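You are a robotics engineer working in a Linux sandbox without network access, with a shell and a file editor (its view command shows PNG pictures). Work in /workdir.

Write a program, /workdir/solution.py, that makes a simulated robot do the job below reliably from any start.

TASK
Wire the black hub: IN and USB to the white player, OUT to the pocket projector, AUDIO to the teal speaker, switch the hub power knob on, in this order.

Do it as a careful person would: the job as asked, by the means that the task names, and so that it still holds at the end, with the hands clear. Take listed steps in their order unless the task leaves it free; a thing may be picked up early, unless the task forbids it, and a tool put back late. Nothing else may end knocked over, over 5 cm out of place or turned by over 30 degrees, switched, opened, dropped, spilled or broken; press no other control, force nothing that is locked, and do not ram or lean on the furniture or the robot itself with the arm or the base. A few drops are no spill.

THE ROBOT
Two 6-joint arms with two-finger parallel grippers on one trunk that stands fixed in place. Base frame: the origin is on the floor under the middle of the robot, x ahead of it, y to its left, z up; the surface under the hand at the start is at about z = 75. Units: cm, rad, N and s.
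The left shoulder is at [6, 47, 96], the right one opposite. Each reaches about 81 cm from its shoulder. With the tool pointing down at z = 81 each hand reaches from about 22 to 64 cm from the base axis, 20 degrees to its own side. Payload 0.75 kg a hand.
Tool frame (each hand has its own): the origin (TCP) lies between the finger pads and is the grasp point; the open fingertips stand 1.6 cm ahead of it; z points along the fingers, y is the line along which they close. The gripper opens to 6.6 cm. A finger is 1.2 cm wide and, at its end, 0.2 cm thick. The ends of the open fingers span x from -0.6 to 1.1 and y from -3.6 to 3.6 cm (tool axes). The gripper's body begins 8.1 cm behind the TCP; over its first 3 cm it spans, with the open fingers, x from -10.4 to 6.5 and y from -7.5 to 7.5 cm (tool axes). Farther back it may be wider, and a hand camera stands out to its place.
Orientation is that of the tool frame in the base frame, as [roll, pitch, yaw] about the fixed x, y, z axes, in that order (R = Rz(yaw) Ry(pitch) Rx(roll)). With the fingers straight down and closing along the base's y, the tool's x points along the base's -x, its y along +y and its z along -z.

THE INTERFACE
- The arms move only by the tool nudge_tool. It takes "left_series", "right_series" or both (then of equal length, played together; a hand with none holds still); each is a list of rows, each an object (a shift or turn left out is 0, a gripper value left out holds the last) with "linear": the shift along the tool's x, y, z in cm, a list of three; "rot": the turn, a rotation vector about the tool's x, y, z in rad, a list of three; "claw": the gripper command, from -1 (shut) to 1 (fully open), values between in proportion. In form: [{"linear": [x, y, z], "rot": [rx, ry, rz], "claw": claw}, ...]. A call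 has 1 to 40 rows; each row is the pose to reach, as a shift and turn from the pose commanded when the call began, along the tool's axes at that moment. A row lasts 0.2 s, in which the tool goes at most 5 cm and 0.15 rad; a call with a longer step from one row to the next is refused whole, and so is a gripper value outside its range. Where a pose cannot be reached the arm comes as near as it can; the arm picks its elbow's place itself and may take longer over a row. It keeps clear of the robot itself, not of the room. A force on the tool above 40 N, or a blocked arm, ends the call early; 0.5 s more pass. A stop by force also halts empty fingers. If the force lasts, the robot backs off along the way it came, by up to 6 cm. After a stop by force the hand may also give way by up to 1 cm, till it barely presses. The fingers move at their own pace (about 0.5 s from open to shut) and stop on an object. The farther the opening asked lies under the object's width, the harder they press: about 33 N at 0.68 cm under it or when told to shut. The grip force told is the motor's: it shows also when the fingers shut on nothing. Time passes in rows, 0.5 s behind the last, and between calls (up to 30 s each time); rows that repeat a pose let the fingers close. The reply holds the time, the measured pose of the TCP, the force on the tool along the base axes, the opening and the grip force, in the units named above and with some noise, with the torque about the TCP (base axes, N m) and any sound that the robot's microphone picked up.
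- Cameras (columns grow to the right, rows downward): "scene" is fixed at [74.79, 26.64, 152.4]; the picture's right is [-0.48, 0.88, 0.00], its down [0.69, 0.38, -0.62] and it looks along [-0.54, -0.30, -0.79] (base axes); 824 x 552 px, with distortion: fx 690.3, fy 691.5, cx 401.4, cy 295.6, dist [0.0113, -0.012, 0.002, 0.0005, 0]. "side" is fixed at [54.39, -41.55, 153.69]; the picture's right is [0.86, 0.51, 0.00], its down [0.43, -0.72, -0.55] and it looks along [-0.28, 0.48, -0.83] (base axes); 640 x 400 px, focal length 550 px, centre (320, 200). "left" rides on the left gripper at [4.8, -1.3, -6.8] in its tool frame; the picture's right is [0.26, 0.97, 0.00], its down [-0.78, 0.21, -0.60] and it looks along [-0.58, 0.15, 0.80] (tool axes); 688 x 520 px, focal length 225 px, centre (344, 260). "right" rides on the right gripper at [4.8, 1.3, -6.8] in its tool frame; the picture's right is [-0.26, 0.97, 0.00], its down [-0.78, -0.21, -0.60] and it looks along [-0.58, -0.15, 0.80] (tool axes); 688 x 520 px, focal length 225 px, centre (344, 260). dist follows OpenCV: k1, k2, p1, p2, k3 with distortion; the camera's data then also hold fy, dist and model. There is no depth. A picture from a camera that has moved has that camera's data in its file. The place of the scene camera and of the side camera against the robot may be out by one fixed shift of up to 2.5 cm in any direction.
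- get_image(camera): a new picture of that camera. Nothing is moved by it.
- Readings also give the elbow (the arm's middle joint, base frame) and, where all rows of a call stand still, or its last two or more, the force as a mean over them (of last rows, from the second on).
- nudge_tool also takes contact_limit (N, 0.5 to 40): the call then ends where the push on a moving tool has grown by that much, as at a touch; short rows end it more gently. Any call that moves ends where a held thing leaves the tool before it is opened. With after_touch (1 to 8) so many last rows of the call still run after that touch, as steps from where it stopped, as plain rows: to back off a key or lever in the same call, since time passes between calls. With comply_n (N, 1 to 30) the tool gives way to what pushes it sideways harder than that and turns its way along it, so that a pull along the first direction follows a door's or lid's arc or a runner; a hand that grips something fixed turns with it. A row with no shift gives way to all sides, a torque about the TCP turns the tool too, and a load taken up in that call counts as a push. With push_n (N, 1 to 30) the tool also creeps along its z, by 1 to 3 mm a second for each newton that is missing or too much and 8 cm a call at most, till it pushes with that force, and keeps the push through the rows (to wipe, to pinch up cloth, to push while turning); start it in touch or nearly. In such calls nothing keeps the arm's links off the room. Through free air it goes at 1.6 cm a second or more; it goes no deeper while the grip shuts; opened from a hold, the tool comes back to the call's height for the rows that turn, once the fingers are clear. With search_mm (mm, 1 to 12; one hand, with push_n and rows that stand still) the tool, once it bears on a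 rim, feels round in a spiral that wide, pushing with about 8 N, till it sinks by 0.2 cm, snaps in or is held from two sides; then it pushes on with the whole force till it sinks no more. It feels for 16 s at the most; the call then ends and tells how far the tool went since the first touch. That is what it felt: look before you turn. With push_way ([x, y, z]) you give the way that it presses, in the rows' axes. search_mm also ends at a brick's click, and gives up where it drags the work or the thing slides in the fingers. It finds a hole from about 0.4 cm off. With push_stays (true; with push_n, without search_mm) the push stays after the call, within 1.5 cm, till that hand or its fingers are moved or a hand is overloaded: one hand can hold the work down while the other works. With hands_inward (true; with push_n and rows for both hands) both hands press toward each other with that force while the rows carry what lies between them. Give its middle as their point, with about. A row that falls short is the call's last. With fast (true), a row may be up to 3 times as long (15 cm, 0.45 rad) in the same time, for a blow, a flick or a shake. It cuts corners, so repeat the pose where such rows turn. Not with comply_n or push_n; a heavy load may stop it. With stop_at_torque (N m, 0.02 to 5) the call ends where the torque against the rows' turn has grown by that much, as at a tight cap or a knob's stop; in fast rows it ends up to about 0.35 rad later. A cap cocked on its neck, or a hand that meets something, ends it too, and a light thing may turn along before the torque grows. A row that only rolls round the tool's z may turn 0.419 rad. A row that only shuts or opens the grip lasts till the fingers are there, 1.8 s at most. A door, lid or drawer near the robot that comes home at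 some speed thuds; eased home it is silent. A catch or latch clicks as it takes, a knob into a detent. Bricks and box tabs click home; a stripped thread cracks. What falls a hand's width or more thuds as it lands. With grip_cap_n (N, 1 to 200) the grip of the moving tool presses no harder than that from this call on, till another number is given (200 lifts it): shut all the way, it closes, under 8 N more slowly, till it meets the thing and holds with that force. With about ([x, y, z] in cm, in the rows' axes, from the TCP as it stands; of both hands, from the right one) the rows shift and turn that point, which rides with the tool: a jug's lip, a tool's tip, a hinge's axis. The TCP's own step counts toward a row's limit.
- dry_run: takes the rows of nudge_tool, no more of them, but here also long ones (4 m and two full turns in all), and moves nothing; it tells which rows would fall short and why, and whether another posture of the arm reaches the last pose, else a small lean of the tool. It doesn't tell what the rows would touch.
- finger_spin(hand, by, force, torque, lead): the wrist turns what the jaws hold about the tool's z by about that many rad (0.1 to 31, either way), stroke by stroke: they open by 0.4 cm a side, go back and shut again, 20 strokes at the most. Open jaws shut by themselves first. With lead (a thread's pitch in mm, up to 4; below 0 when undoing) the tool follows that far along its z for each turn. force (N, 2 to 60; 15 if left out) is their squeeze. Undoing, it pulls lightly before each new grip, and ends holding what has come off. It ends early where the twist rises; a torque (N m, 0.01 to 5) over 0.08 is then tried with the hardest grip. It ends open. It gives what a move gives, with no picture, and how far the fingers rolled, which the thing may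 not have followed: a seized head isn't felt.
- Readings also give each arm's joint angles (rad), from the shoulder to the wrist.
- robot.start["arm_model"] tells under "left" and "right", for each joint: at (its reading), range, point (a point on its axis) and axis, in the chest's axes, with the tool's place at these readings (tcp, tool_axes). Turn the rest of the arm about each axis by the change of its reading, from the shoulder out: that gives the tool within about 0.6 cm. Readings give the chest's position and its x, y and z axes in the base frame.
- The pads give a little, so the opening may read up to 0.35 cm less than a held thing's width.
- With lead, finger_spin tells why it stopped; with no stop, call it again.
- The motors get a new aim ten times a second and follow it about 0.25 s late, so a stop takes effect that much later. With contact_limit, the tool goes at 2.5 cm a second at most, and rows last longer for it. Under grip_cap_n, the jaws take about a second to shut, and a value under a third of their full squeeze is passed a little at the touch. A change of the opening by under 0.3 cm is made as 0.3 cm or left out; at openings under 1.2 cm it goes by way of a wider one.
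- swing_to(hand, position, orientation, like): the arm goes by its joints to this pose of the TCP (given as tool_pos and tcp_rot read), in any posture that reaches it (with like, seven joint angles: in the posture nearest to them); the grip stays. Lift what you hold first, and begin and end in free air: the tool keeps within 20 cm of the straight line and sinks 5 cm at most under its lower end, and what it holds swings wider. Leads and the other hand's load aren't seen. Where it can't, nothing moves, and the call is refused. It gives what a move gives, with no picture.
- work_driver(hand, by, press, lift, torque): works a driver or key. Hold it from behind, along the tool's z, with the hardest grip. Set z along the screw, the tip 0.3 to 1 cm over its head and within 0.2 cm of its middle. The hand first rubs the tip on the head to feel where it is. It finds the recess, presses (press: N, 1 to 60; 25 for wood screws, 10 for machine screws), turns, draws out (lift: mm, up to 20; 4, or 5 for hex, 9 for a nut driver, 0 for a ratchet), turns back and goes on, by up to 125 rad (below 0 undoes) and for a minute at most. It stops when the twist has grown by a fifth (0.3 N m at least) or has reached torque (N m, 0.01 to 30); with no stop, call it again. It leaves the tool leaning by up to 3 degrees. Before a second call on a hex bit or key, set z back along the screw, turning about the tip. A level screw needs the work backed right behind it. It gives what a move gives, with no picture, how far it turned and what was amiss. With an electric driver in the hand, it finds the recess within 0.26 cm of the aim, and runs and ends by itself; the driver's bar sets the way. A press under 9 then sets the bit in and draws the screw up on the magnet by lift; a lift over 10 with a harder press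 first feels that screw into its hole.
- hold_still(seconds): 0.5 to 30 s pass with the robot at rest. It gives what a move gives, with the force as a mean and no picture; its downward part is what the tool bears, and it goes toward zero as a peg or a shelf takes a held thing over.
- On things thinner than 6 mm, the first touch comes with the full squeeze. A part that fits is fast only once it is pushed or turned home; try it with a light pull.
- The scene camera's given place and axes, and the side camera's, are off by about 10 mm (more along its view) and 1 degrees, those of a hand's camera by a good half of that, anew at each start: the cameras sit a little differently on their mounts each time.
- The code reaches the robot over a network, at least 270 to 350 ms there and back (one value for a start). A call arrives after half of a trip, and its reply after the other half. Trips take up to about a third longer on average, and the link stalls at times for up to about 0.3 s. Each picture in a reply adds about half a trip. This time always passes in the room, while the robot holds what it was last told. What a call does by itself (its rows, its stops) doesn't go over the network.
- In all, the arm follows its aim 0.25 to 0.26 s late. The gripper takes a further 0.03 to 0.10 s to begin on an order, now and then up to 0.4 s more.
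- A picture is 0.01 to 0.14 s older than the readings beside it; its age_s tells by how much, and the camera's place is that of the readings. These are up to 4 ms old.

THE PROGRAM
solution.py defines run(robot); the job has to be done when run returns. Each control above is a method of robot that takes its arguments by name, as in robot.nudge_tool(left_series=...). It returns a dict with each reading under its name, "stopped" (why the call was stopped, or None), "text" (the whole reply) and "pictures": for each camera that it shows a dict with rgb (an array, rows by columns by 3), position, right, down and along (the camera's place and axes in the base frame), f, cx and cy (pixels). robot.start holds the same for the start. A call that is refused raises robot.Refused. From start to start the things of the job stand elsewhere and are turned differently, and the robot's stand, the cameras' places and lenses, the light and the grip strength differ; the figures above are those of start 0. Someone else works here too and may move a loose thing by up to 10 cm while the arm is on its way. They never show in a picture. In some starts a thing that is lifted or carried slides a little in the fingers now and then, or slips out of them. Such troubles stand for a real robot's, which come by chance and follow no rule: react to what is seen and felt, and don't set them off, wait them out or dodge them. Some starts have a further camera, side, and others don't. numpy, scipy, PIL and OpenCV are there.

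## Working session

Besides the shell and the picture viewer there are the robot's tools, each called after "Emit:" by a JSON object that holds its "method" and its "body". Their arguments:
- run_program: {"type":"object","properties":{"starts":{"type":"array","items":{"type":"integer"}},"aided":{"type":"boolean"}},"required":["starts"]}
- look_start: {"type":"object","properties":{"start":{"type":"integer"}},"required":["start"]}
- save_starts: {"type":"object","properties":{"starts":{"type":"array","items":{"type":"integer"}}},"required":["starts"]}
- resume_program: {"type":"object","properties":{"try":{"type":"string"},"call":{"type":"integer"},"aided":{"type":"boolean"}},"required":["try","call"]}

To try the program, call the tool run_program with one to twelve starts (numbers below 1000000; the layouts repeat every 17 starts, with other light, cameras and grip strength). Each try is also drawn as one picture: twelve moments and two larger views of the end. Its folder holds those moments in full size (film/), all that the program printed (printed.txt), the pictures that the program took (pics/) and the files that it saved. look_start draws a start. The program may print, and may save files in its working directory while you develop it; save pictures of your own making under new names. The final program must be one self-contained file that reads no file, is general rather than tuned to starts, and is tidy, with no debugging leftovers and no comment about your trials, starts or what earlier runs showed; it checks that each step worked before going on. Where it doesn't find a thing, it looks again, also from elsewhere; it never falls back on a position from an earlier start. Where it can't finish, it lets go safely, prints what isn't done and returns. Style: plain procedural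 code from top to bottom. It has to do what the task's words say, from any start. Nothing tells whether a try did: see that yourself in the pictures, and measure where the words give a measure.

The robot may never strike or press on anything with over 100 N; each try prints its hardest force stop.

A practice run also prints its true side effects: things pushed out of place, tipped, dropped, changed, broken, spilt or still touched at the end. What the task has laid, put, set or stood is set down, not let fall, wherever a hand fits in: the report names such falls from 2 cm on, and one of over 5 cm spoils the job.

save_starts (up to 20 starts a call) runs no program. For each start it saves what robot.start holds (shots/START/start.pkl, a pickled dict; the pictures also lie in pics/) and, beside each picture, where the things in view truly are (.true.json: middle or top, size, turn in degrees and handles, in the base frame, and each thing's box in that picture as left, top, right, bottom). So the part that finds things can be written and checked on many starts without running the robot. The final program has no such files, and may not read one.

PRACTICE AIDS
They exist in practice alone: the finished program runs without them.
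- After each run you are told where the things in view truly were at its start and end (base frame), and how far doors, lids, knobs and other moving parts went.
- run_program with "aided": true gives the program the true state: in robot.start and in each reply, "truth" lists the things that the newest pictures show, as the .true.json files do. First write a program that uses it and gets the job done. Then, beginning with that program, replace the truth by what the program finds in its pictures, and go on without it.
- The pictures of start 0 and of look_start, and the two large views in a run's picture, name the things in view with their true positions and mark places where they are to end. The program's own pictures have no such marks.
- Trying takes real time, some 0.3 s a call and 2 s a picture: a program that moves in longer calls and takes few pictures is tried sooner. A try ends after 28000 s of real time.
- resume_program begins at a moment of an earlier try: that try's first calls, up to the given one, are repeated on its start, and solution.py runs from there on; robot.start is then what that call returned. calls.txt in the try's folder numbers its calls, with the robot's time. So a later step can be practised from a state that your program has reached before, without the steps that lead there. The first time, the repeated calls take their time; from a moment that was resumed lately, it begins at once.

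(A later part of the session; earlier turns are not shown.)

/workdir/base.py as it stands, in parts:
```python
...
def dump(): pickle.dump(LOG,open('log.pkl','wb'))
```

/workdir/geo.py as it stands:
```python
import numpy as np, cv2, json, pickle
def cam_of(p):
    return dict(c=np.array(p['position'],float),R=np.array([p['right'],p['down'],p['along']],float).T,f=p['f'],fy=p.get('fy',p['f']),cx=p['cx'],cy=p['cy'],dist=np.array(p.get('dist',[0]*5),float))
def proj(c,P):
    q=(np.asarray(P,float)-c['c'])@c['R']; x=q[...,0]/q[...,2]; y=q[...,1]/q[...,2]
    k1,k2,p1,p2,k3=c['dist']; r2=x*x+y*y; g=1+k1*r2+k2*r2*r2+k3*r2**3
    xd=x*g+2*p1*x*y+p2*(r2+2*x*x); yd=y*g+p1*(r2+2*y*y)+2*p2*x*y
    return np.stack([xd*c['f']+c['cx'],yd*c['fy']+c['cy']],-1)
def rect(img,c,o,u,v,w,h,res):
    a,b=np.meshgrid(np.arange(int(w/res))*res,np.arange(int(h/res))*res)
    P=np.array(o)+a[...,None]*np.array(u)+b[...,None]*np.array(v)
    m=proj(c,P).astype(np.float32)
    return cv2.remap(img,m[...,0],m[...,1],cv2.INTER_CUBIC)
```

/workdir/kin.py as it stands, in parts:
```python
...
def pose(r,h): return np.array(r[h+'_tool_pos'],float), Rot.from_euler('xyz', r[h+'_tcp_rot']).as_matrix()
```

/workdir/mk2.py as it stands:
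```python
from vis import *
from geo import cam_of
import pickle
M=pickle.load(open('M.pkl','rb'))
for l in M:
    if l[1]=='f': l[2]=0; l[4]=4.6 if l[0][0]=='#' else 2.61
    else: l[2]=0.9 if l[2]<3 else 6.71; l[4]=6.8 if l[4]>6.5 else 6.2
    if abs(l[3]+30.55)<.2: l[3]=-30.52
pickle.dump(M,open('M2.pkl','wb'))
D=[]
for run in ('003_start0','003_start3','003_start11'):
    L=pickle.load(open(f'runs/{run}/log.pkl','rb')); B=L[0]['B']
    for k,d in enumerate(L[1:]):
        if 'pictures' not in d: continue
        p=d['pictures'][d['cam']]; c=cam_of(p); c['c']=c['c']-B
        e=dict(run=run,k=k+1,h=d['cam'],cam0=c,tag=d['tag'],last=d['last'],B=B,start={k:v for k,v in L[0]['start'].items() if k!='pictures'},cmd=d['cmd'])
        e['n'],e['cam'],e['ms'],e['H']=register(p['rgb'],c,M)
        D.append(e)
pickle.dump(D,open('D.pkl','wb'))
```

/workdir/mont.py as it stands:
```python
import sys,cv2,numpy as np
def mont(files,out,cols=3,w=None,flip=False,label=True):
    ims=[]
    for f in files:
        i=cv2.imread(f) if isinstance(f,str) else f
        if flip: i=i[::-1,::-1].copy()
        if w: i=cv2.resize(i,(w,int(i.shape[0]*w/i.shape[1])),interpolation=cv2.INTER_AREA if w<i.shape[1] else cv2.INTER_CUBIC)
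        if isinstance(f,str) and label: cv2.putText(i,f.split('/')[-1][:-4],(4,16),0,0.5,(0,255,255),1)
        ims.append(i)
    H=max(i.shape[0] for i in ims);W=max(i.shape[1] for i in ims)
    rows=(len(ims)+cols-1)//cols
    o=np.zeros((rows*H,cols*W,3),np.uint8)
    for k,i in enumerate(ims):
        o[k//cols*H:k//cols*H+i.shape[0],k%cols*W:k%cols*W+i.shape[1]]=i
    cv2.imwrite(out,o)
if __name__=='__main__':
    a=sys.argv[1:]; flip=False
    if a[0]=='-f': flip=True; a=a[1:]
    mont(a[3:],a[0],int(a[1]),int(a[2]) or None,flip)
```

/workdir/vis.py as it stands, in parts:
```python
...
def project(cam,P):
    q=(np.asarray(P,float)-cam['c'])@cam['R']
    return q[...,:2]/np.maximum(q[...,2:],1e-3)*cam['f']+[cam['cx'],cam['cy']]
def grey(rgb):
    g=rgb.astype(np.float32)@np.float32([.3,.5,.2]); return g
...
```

```bash
cd /workdir; python3 - <<'E'
import pickle,numpy as np
M=pickle.load(open('M.pkl','rb'))
a=0.0119
for l in M:
    x,z=l[2],l[4]-4.67
    l[2]=x-z*a-0.04; l[4]=z+x*a+6.2-1.611
    print(l[:2],np.round(l[2:6],3))
pickle.dump(M,open('M2.pkl','wb'))
E
sed -i '/^M=pickle/,/^pickle.dump(M/c\M=pickle.load(open("M2.pkl","rb"))' mk2.py; python3 mk2.py; python3 am.py | grep -A1 " 3 rms"
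python3 - <<'E'
from vis import *
import pickle
from mont import mont
D=pickle.load(open('D.pkl','rb'))
def rect(img,c,o,u,v,w,h,res):
    a,b=np.meshgrid(np.arange(int(w/res))*res,np.arange(int(h/res))*res)
    m=project(c,np.array(o)+a[...,None]*np.array(u)+b[...,None]*np.array(v)).astype(np.float32)
    return cv2.remap(img,m[...,0],m[...,1],cv2.INTER_CUBIC)
L=pickle.load(open('runs/003_start0/log.pkl','rb'))
U=[d for d in D if d['run']=='003_start0' and d['h']=='left' and d['n']>=25 and d['tag']=='']
for d in U: d['rgb']=L[d['k']]['pictures']['left']['rgb']; print(d['k'],d['cam']['c'].round(1))
a=U[1]
for b in U[2:]:
    sc=[]
    zs=np.arange(-1,1.5,.05)
    for z in zs:
        A,B=[grey(rect(d['rgb'],d['cam'],[-3,11,z],[0,-1,0],[-1,0,0],10,8,.05)) for d in (a,b)]
        A=A-cv2.GaussianBlur(A,(0,0),10);B=B-cv2.GaussianBlur(B,(0,0),10)
        sc.append((A*B).sum()/np.sqrt((A*A).sum()*(B*B).sum()))
    print(b['k'],zs[np.argmax(sc)].round(2),max(sc))
ims=[]
for d in (U[0],U[1],U[2]):
    im=rect(d['rgb'][...,::-1].copy(),d['cam'],[9,4,7.8],[0,-1,0],[-1,0,0],8,8,.02)
    for k in range(9): cv2.line(im,(0,k*50),(400,k*50),(0,255,0));cv2.line(im,(k*50,0),(k*50,400),(0,255,0))
    ims.append(im)
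mont(ims,'v/a.png',3)
E
```

```text
['USB', 'f'] [1.000e-03 7.507e+00 2.601e+00 9.510e-01]
['USB', 't'] [0.857 7.512 6.201 0.928]
['#hu', 'f'] [-0.04   7.5    4.589  1.   ]
['IN', 'f'] [-1.000e-03  2.504e+00  2.607e+00  9.490e-01]
['IN', 't'] [0.856 2.507 6.201 0.948]
['#hv', 'f'] [-0.04   2.504  4.593  1.   ]
['OUT', 'f'] [ 2.000e-03 -2.492e+00  2.601e+00  9.480e-01]
['OUT', 't'] [ 0.857 -2.484  6.198  0.927]
['#hv', 'f'] [-0.039 -2.497  4.59   1.   ]
['AUDIO', 'f'] [ 4.000e-03 -7.496e+00  2.594e+00  8.800e-01]
['AUDIO', 't'] [ 0.864 -7.49   6.194  0.879]
['#ha', 'f'] [-0.04  -7.5    4.589  1.   ]
['USB', 'f'] [-3.0000e-03  2.1703e+01  2.5960e+00  9.5000e-01]
['USB', 't'] [ 0.859 21.709  6.2    0.925]
['#pu', 'f'] [-0.039 21.692  4.589  1.   ]
['VIDEO', 'f'] [-5.0000e-03  1.6313e+01  2.6030e+00  9.0200e-01]
['VIDEO', 't'] [ 0.859 16.317  6.202  0.902]
['#pv', 'f'] [-0.039 16.297  4.592  1.   ]
['VIDEO', 'f'] [ 7.0000e-03 -1.7501e+01  2.5810e+00  9.0500e-01]
['VIDEO', 't'] [  0.871 -17.497   6.187   0.905]
['#pv', 'f'] [ -0.032 -17.518   4.577   1.   ]
['AUDIO', 'f'] [ 9.0000e-03 -3.0543e+01  2.5850e+00  8.8000e-01]
['AUDIO', 't'] [  0.87  -30.538   6.787   0.88 ]
['#sa', 'f'] [ -0.04  -30.6     4.589   1.   ]
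['OFF', 't'] [6.665 3.057 6.204 0.923]
['ON', 't'] [ 6.677 -2.716  6.199  0.939]
003_start0 left 3 rms [0.02 0.02 0.02 0.03 0.05 0.04] mount [-0.03  0.12 -0.46] [-0.45 -0.72  0.83] 
    dq [-0.02 -0.2   0.27  0.16 -1.82 -1.55] k [ 0.    0.03 -0.02  0.21 -0.23  0.  ] b [-0.   -0.2   0.27 -0.01  0.07  0.05] [-0.16  0.   -0.02]
--
003_start0 right 3 rms [0.02 0.01 0.02 0.03 0.05 0.03] mount [ 0.26 -0.16  0.47] [-0.4   0.46  0.22] 
    dq [ 1.17  0.22 -0.02 -4.2  -2.26  1.5 ] k [-0.   -0.01 -0.1   0.19  0.22  0.  ] b [ 0.    0.22 -0.02 -0.01 -0.02  0.02] [-0.54  0.45 -0.04]
--
003_start3 left 3 rms [0.02 0.03 0.02 0.04 0.05 0.08] mount [0.87 0.46 0.16] [ 0.29 -0.25  0.39] 
    dq [-0.67 -0.01  0.08  1.76 -0.05 -1.46] k [-0.    0.01 -0.01 -0.52 -0.13 -0.  ] b [-0.   -0.01  0.08  0.11  0.03 -0.03] [ 0.2  -0.   -0.03]
--
003_start3 right 3 rms [0.02 0.01 0.02 0.02 0.06 0.02] mount [ 0.11 -0.13  0.36] [-0.41  0.69 -0.43] 
    dq [ 0.72  0.31 -0.08 -2.42 -0.02 -1.42] k [-0.   -0.02 -0.05 -0.26  0.27 -0.01] b [ 0.    0.31 -0.08  0.   -0.02 -0.15] [0.28 0.04 0.  ]
--
003_start11 left 3 rms [0.04 0.03 0.03 0.07 0.05 0.03] mount [ 0.01 -0.54  0.28] [ 0.14  0.12 -0.45] 
    dq [-0.31 -0.17  0.    1.32 -1.11  0.58] k [-0.   -0.02  0.03  0.13  0.25 -0.  ] b [-0.   -0.17  0.   -0.05 -0.   -0.08] [-0.26  0.06 -0.01]
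--
003_start11 right 3 rms [0.02 0.01 0.02 0.03 0.05 0.02] mount [-0.05 -0.   -0.11] [0.48 0.04 0.06] 
    dq [-0.21  0.15 -0.05  0.51 -1.88 -0.03] k [ 0.   -0.02 -0.04  0.18 -0.11 -0.  ] b [ 0.    0.15 -0.05 -0.03  0.02 -0.01] [-0.68 -0.11 -0.  ]
1 [-11.    6.7  32.5]
2 [-8.6 12.7 23.3]
18 [-8.6  6.6 14.9]
20 [-8.9  0.8 17.4]
22 [-8.8  0.6 14.7]
28 [-23.3  11.5  19.1]
29 [-13.    9.1  15.3]
18 0.05 0.059460383
20 0.1 0.09490499
22 0.1 0.05649915
28 0.0 0.046440173
29 0.0 0.07960003
```

View /workdir/v/a.png

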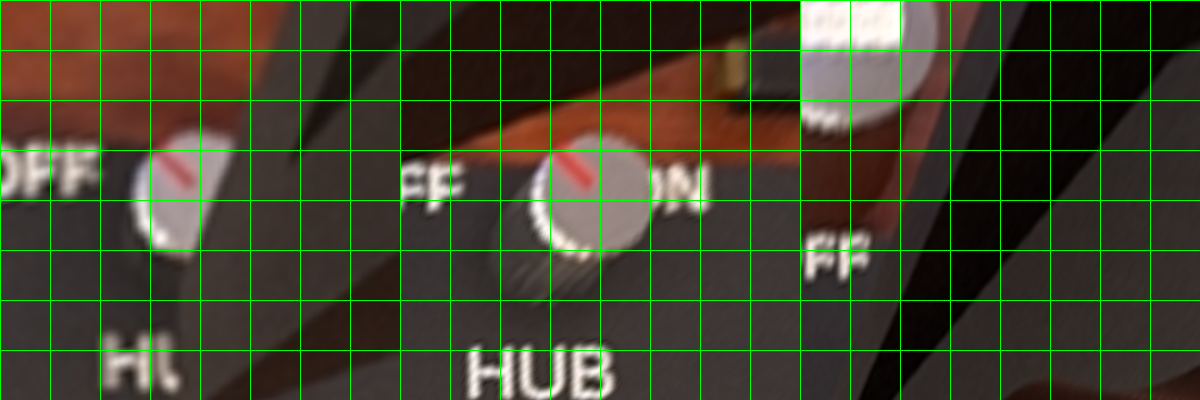

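```bash
cd /workdir; python3 - <<'E'
from vis import *
from kin import *
import pickle
from mont import mont
def rect(img,c,o,u,v,w,h,res):
    a,b=np.meshgrid(np.arange(int(w/res))*res,np.arange(int(h/res))*res)
    m=project(c,np.array(o)+a[...,None]*np.array(u)+b[...,None]*np.array(v)).astype(np.float32)
    return cv2.remap(img,m[...,0],m[...,1],cv2.INTER_CUBIC)
from geo import cam_of
L=pickle.load(open('runs/003_start0/log.pkl','rb'))
MT={'left':([-0.03,0.12,-0.46],[-0.45,-0.72,0.83]),'right':([0.26,-0.16,0.47],[-0.4,0.46,0.22])}
ims=[];raw=[]
for d in L[1:]:
    if d.get('tag')!='claw': continue
    h=d['cam']; p,R=pose(d['last'],h); c=cam_of(d['pictures'][h]); op=d['last'][h+'_opening']
    c['c']=R.T@(c['c']+c['R']@MT[h][0]-p); c['R']=R.T@c['R']@Rot.from_rotvec(np.radians(MT[h][1])).as_matrix()
    im=(255*(d['pictures'][h]['rgb'][...,::-1]/255.)**.6).astype(np.uint8)
    if op<3:
        v=im.copy()
        for sg in(1,-1):
            for x in (-.6,.6): cv2.circle(v,tuple(project(c,[x,sg*op/2,1.6]).round().astype(int)),2,(0,255,0),-1)
        raw.append(v[::-1,::-1].copy())
    if op>3.5 and op<5:
      for sg in (1,-1):
        r=rect(im,c,[-3,sg*op/2,-5],[1,0,0],[0,0,1],6,8,.02)
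        for k in range(9): cv2.line(r,(0,k*50),(400,k*50),(0,255*(k==5),255*(k!=5)));cv2.line(r,(k*50,0),(k*50,400),(0,255*(k==3),255*(k!=3)))
        ims.append(r)
mont(ims,'v/a.png',4); mont(raw,'v/b.png',3,560)
s=cv2.imread('shots/5/pics/000_side.png');s2=cv2.imread('shots/10/pics/000_side.png');s3=cv2.imread('shots/9/pics/000_side.png')
f=lambda i:cv2.resize((255*(i/255.)**.6).astype(np.uint8),None,fx=3,fy=3,interpolation=cv2.INTER_CUBIC)
mont([f(s[:150,300:490]),f(s2[:150,230:420]),f(s3[:150,270:460])],'v/c.png',3)
mont(['v/a.png','v/c.png'],'v/a.png',1)
E
```

```text
(no output)
```

View /workdir/v/a.png

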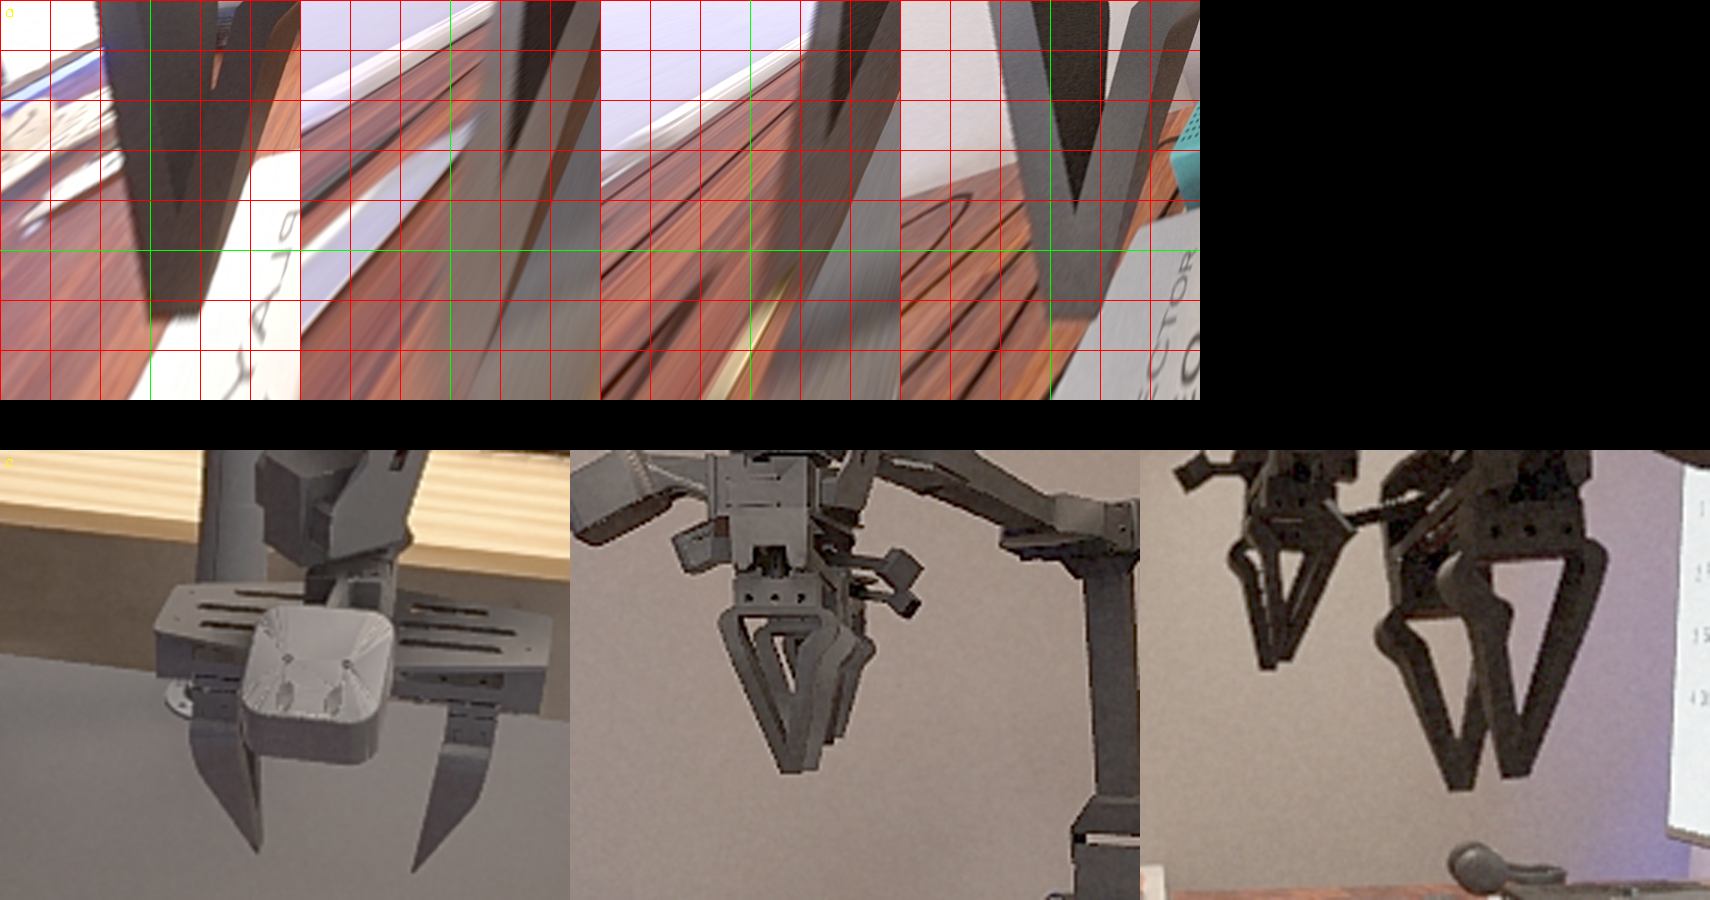

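View /workdir/v/b.png

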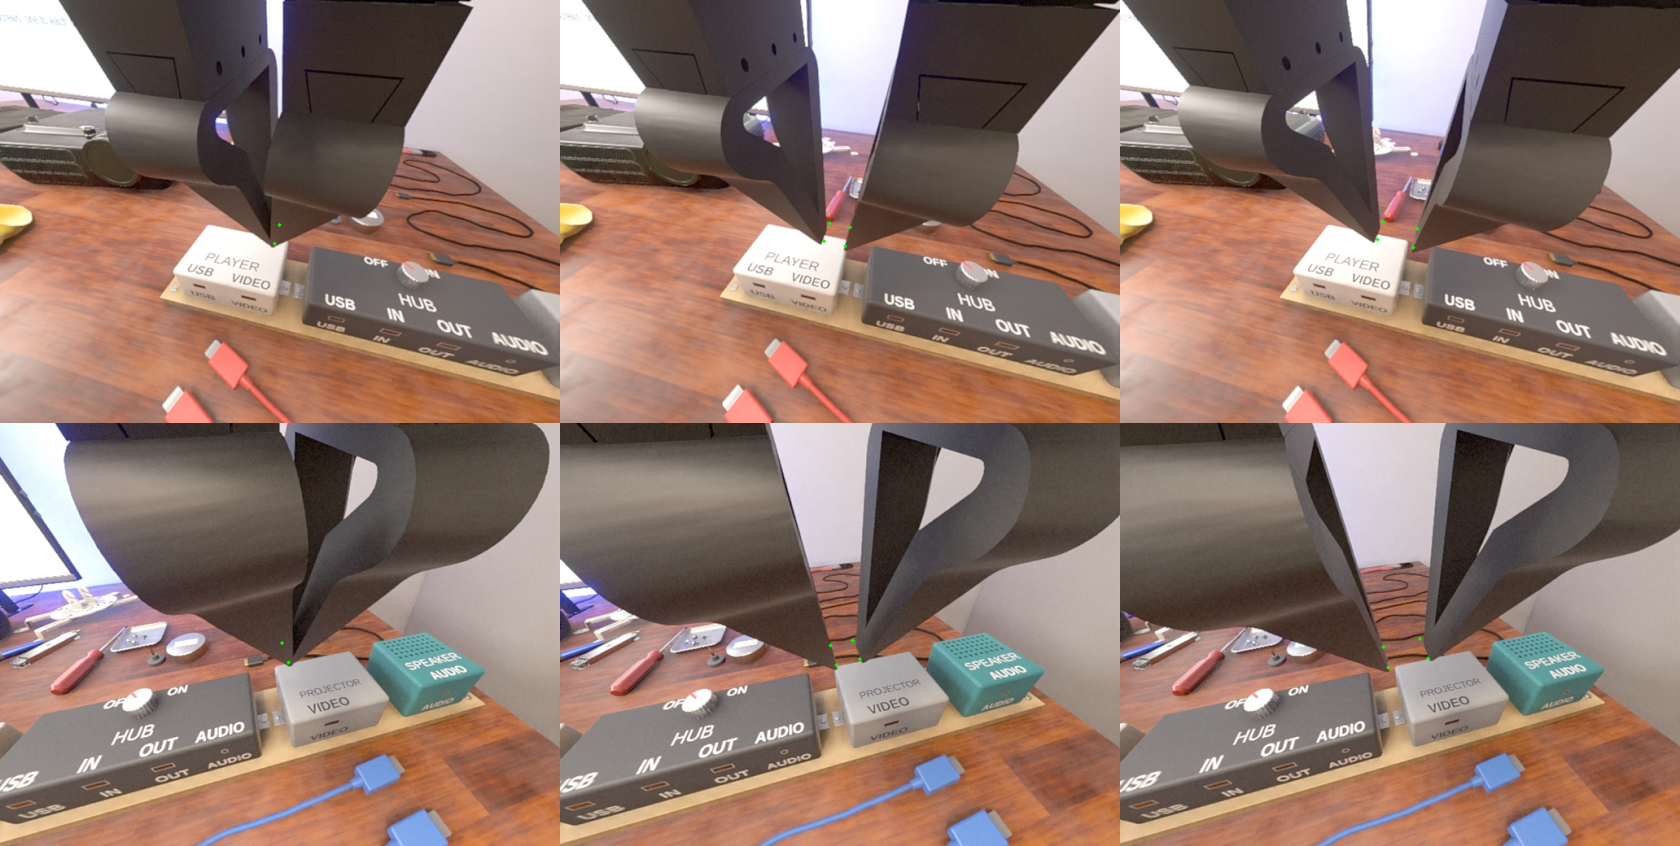

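```bash
cd /workdir; python3 - <<'E'
from vis import *
import pickle
from mont import mont
D=pickle.load(open('D.pkl','rb'))
def rect(img,c,o,u,v,w,h,res):
    a,b=np.meshgrid(np.arange(int(w/res))*res,np.arange(int(h/res))*res)
    m=project(c,np.array(o)+a[...,None]*np.array(u)+b[...,None]*np.array(v)).astype(np.float32)
    return cv2.remap(img,m[...,0],m[...,1],cv2.INTER_CUBIC)
ims=[]
for run,name,zt in (('003_start0','red video plug',1.2),('003_start11','white power plug',1.1),('003_start0','blue video plug',1.2),('003_start0','green audio plug',.6)):
    L=pickle.load(open(f'runs/{run}/log.pkl','rb')); B=L[0]['B']-[.1,0,0]
    c=[]
    for t in L[0]['start']['truth']:
        if t['name']!=name: continue
        P=np.array(t['centre'])-B; a=np.radians(t['yaw']+90); u=np.array([np.cos(a),np.sin(a),0]); v=np.cross(u,[0,0,1])
        for d in D:
            if d['run']!=run or d['n']<12 or d['tag']: continue
            px=project(d['cam'],[P+3*u,P-3*u]); w=d['cam']['c']-P
            if (px[:,0]>10).all() and (px[:,0]<678).all() and (px[:,1]>10).all() and (px[:,1]<225).all(): c.append((np.linalg.norm(w)**2/w[2]+abs(w@u)*2,d,P,u,v))
    c.sort(key=lambda e:e[0])
    for _,d,P,u,v in c[:2]:
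        for z in (zt,.6+.22*(zt>1)):
            o=P-4*u-2*v; o[2]=z
            r=rect(L[d['k']]['pictures'][d['h']]['rgb'][...,::-1].copy(),d['cam'],o,u,v,8,4,.0175)
            for k in range(17): cv2.line(r,(int(k*.5/.0175),0),(int(k*.5/.0175),12 if k%2 else 230),(0,255,255*(k==8)))
            for k in range(5): cv2.line(r,(0,int(k/.0175)),(460,int(k/.0175)),(0,255,255*(k==2)))
            w=d['cam']['c']-P; cv2.putText(r,'z%.2f cam %.0f %.0f %.0f'%(z,w@u,w@v,w[2]),(4,220),0,.5,(255,255,255))
            ims.append(r)
mont(ims,'v/a.png',4)
E
```

```text
(no output)
```

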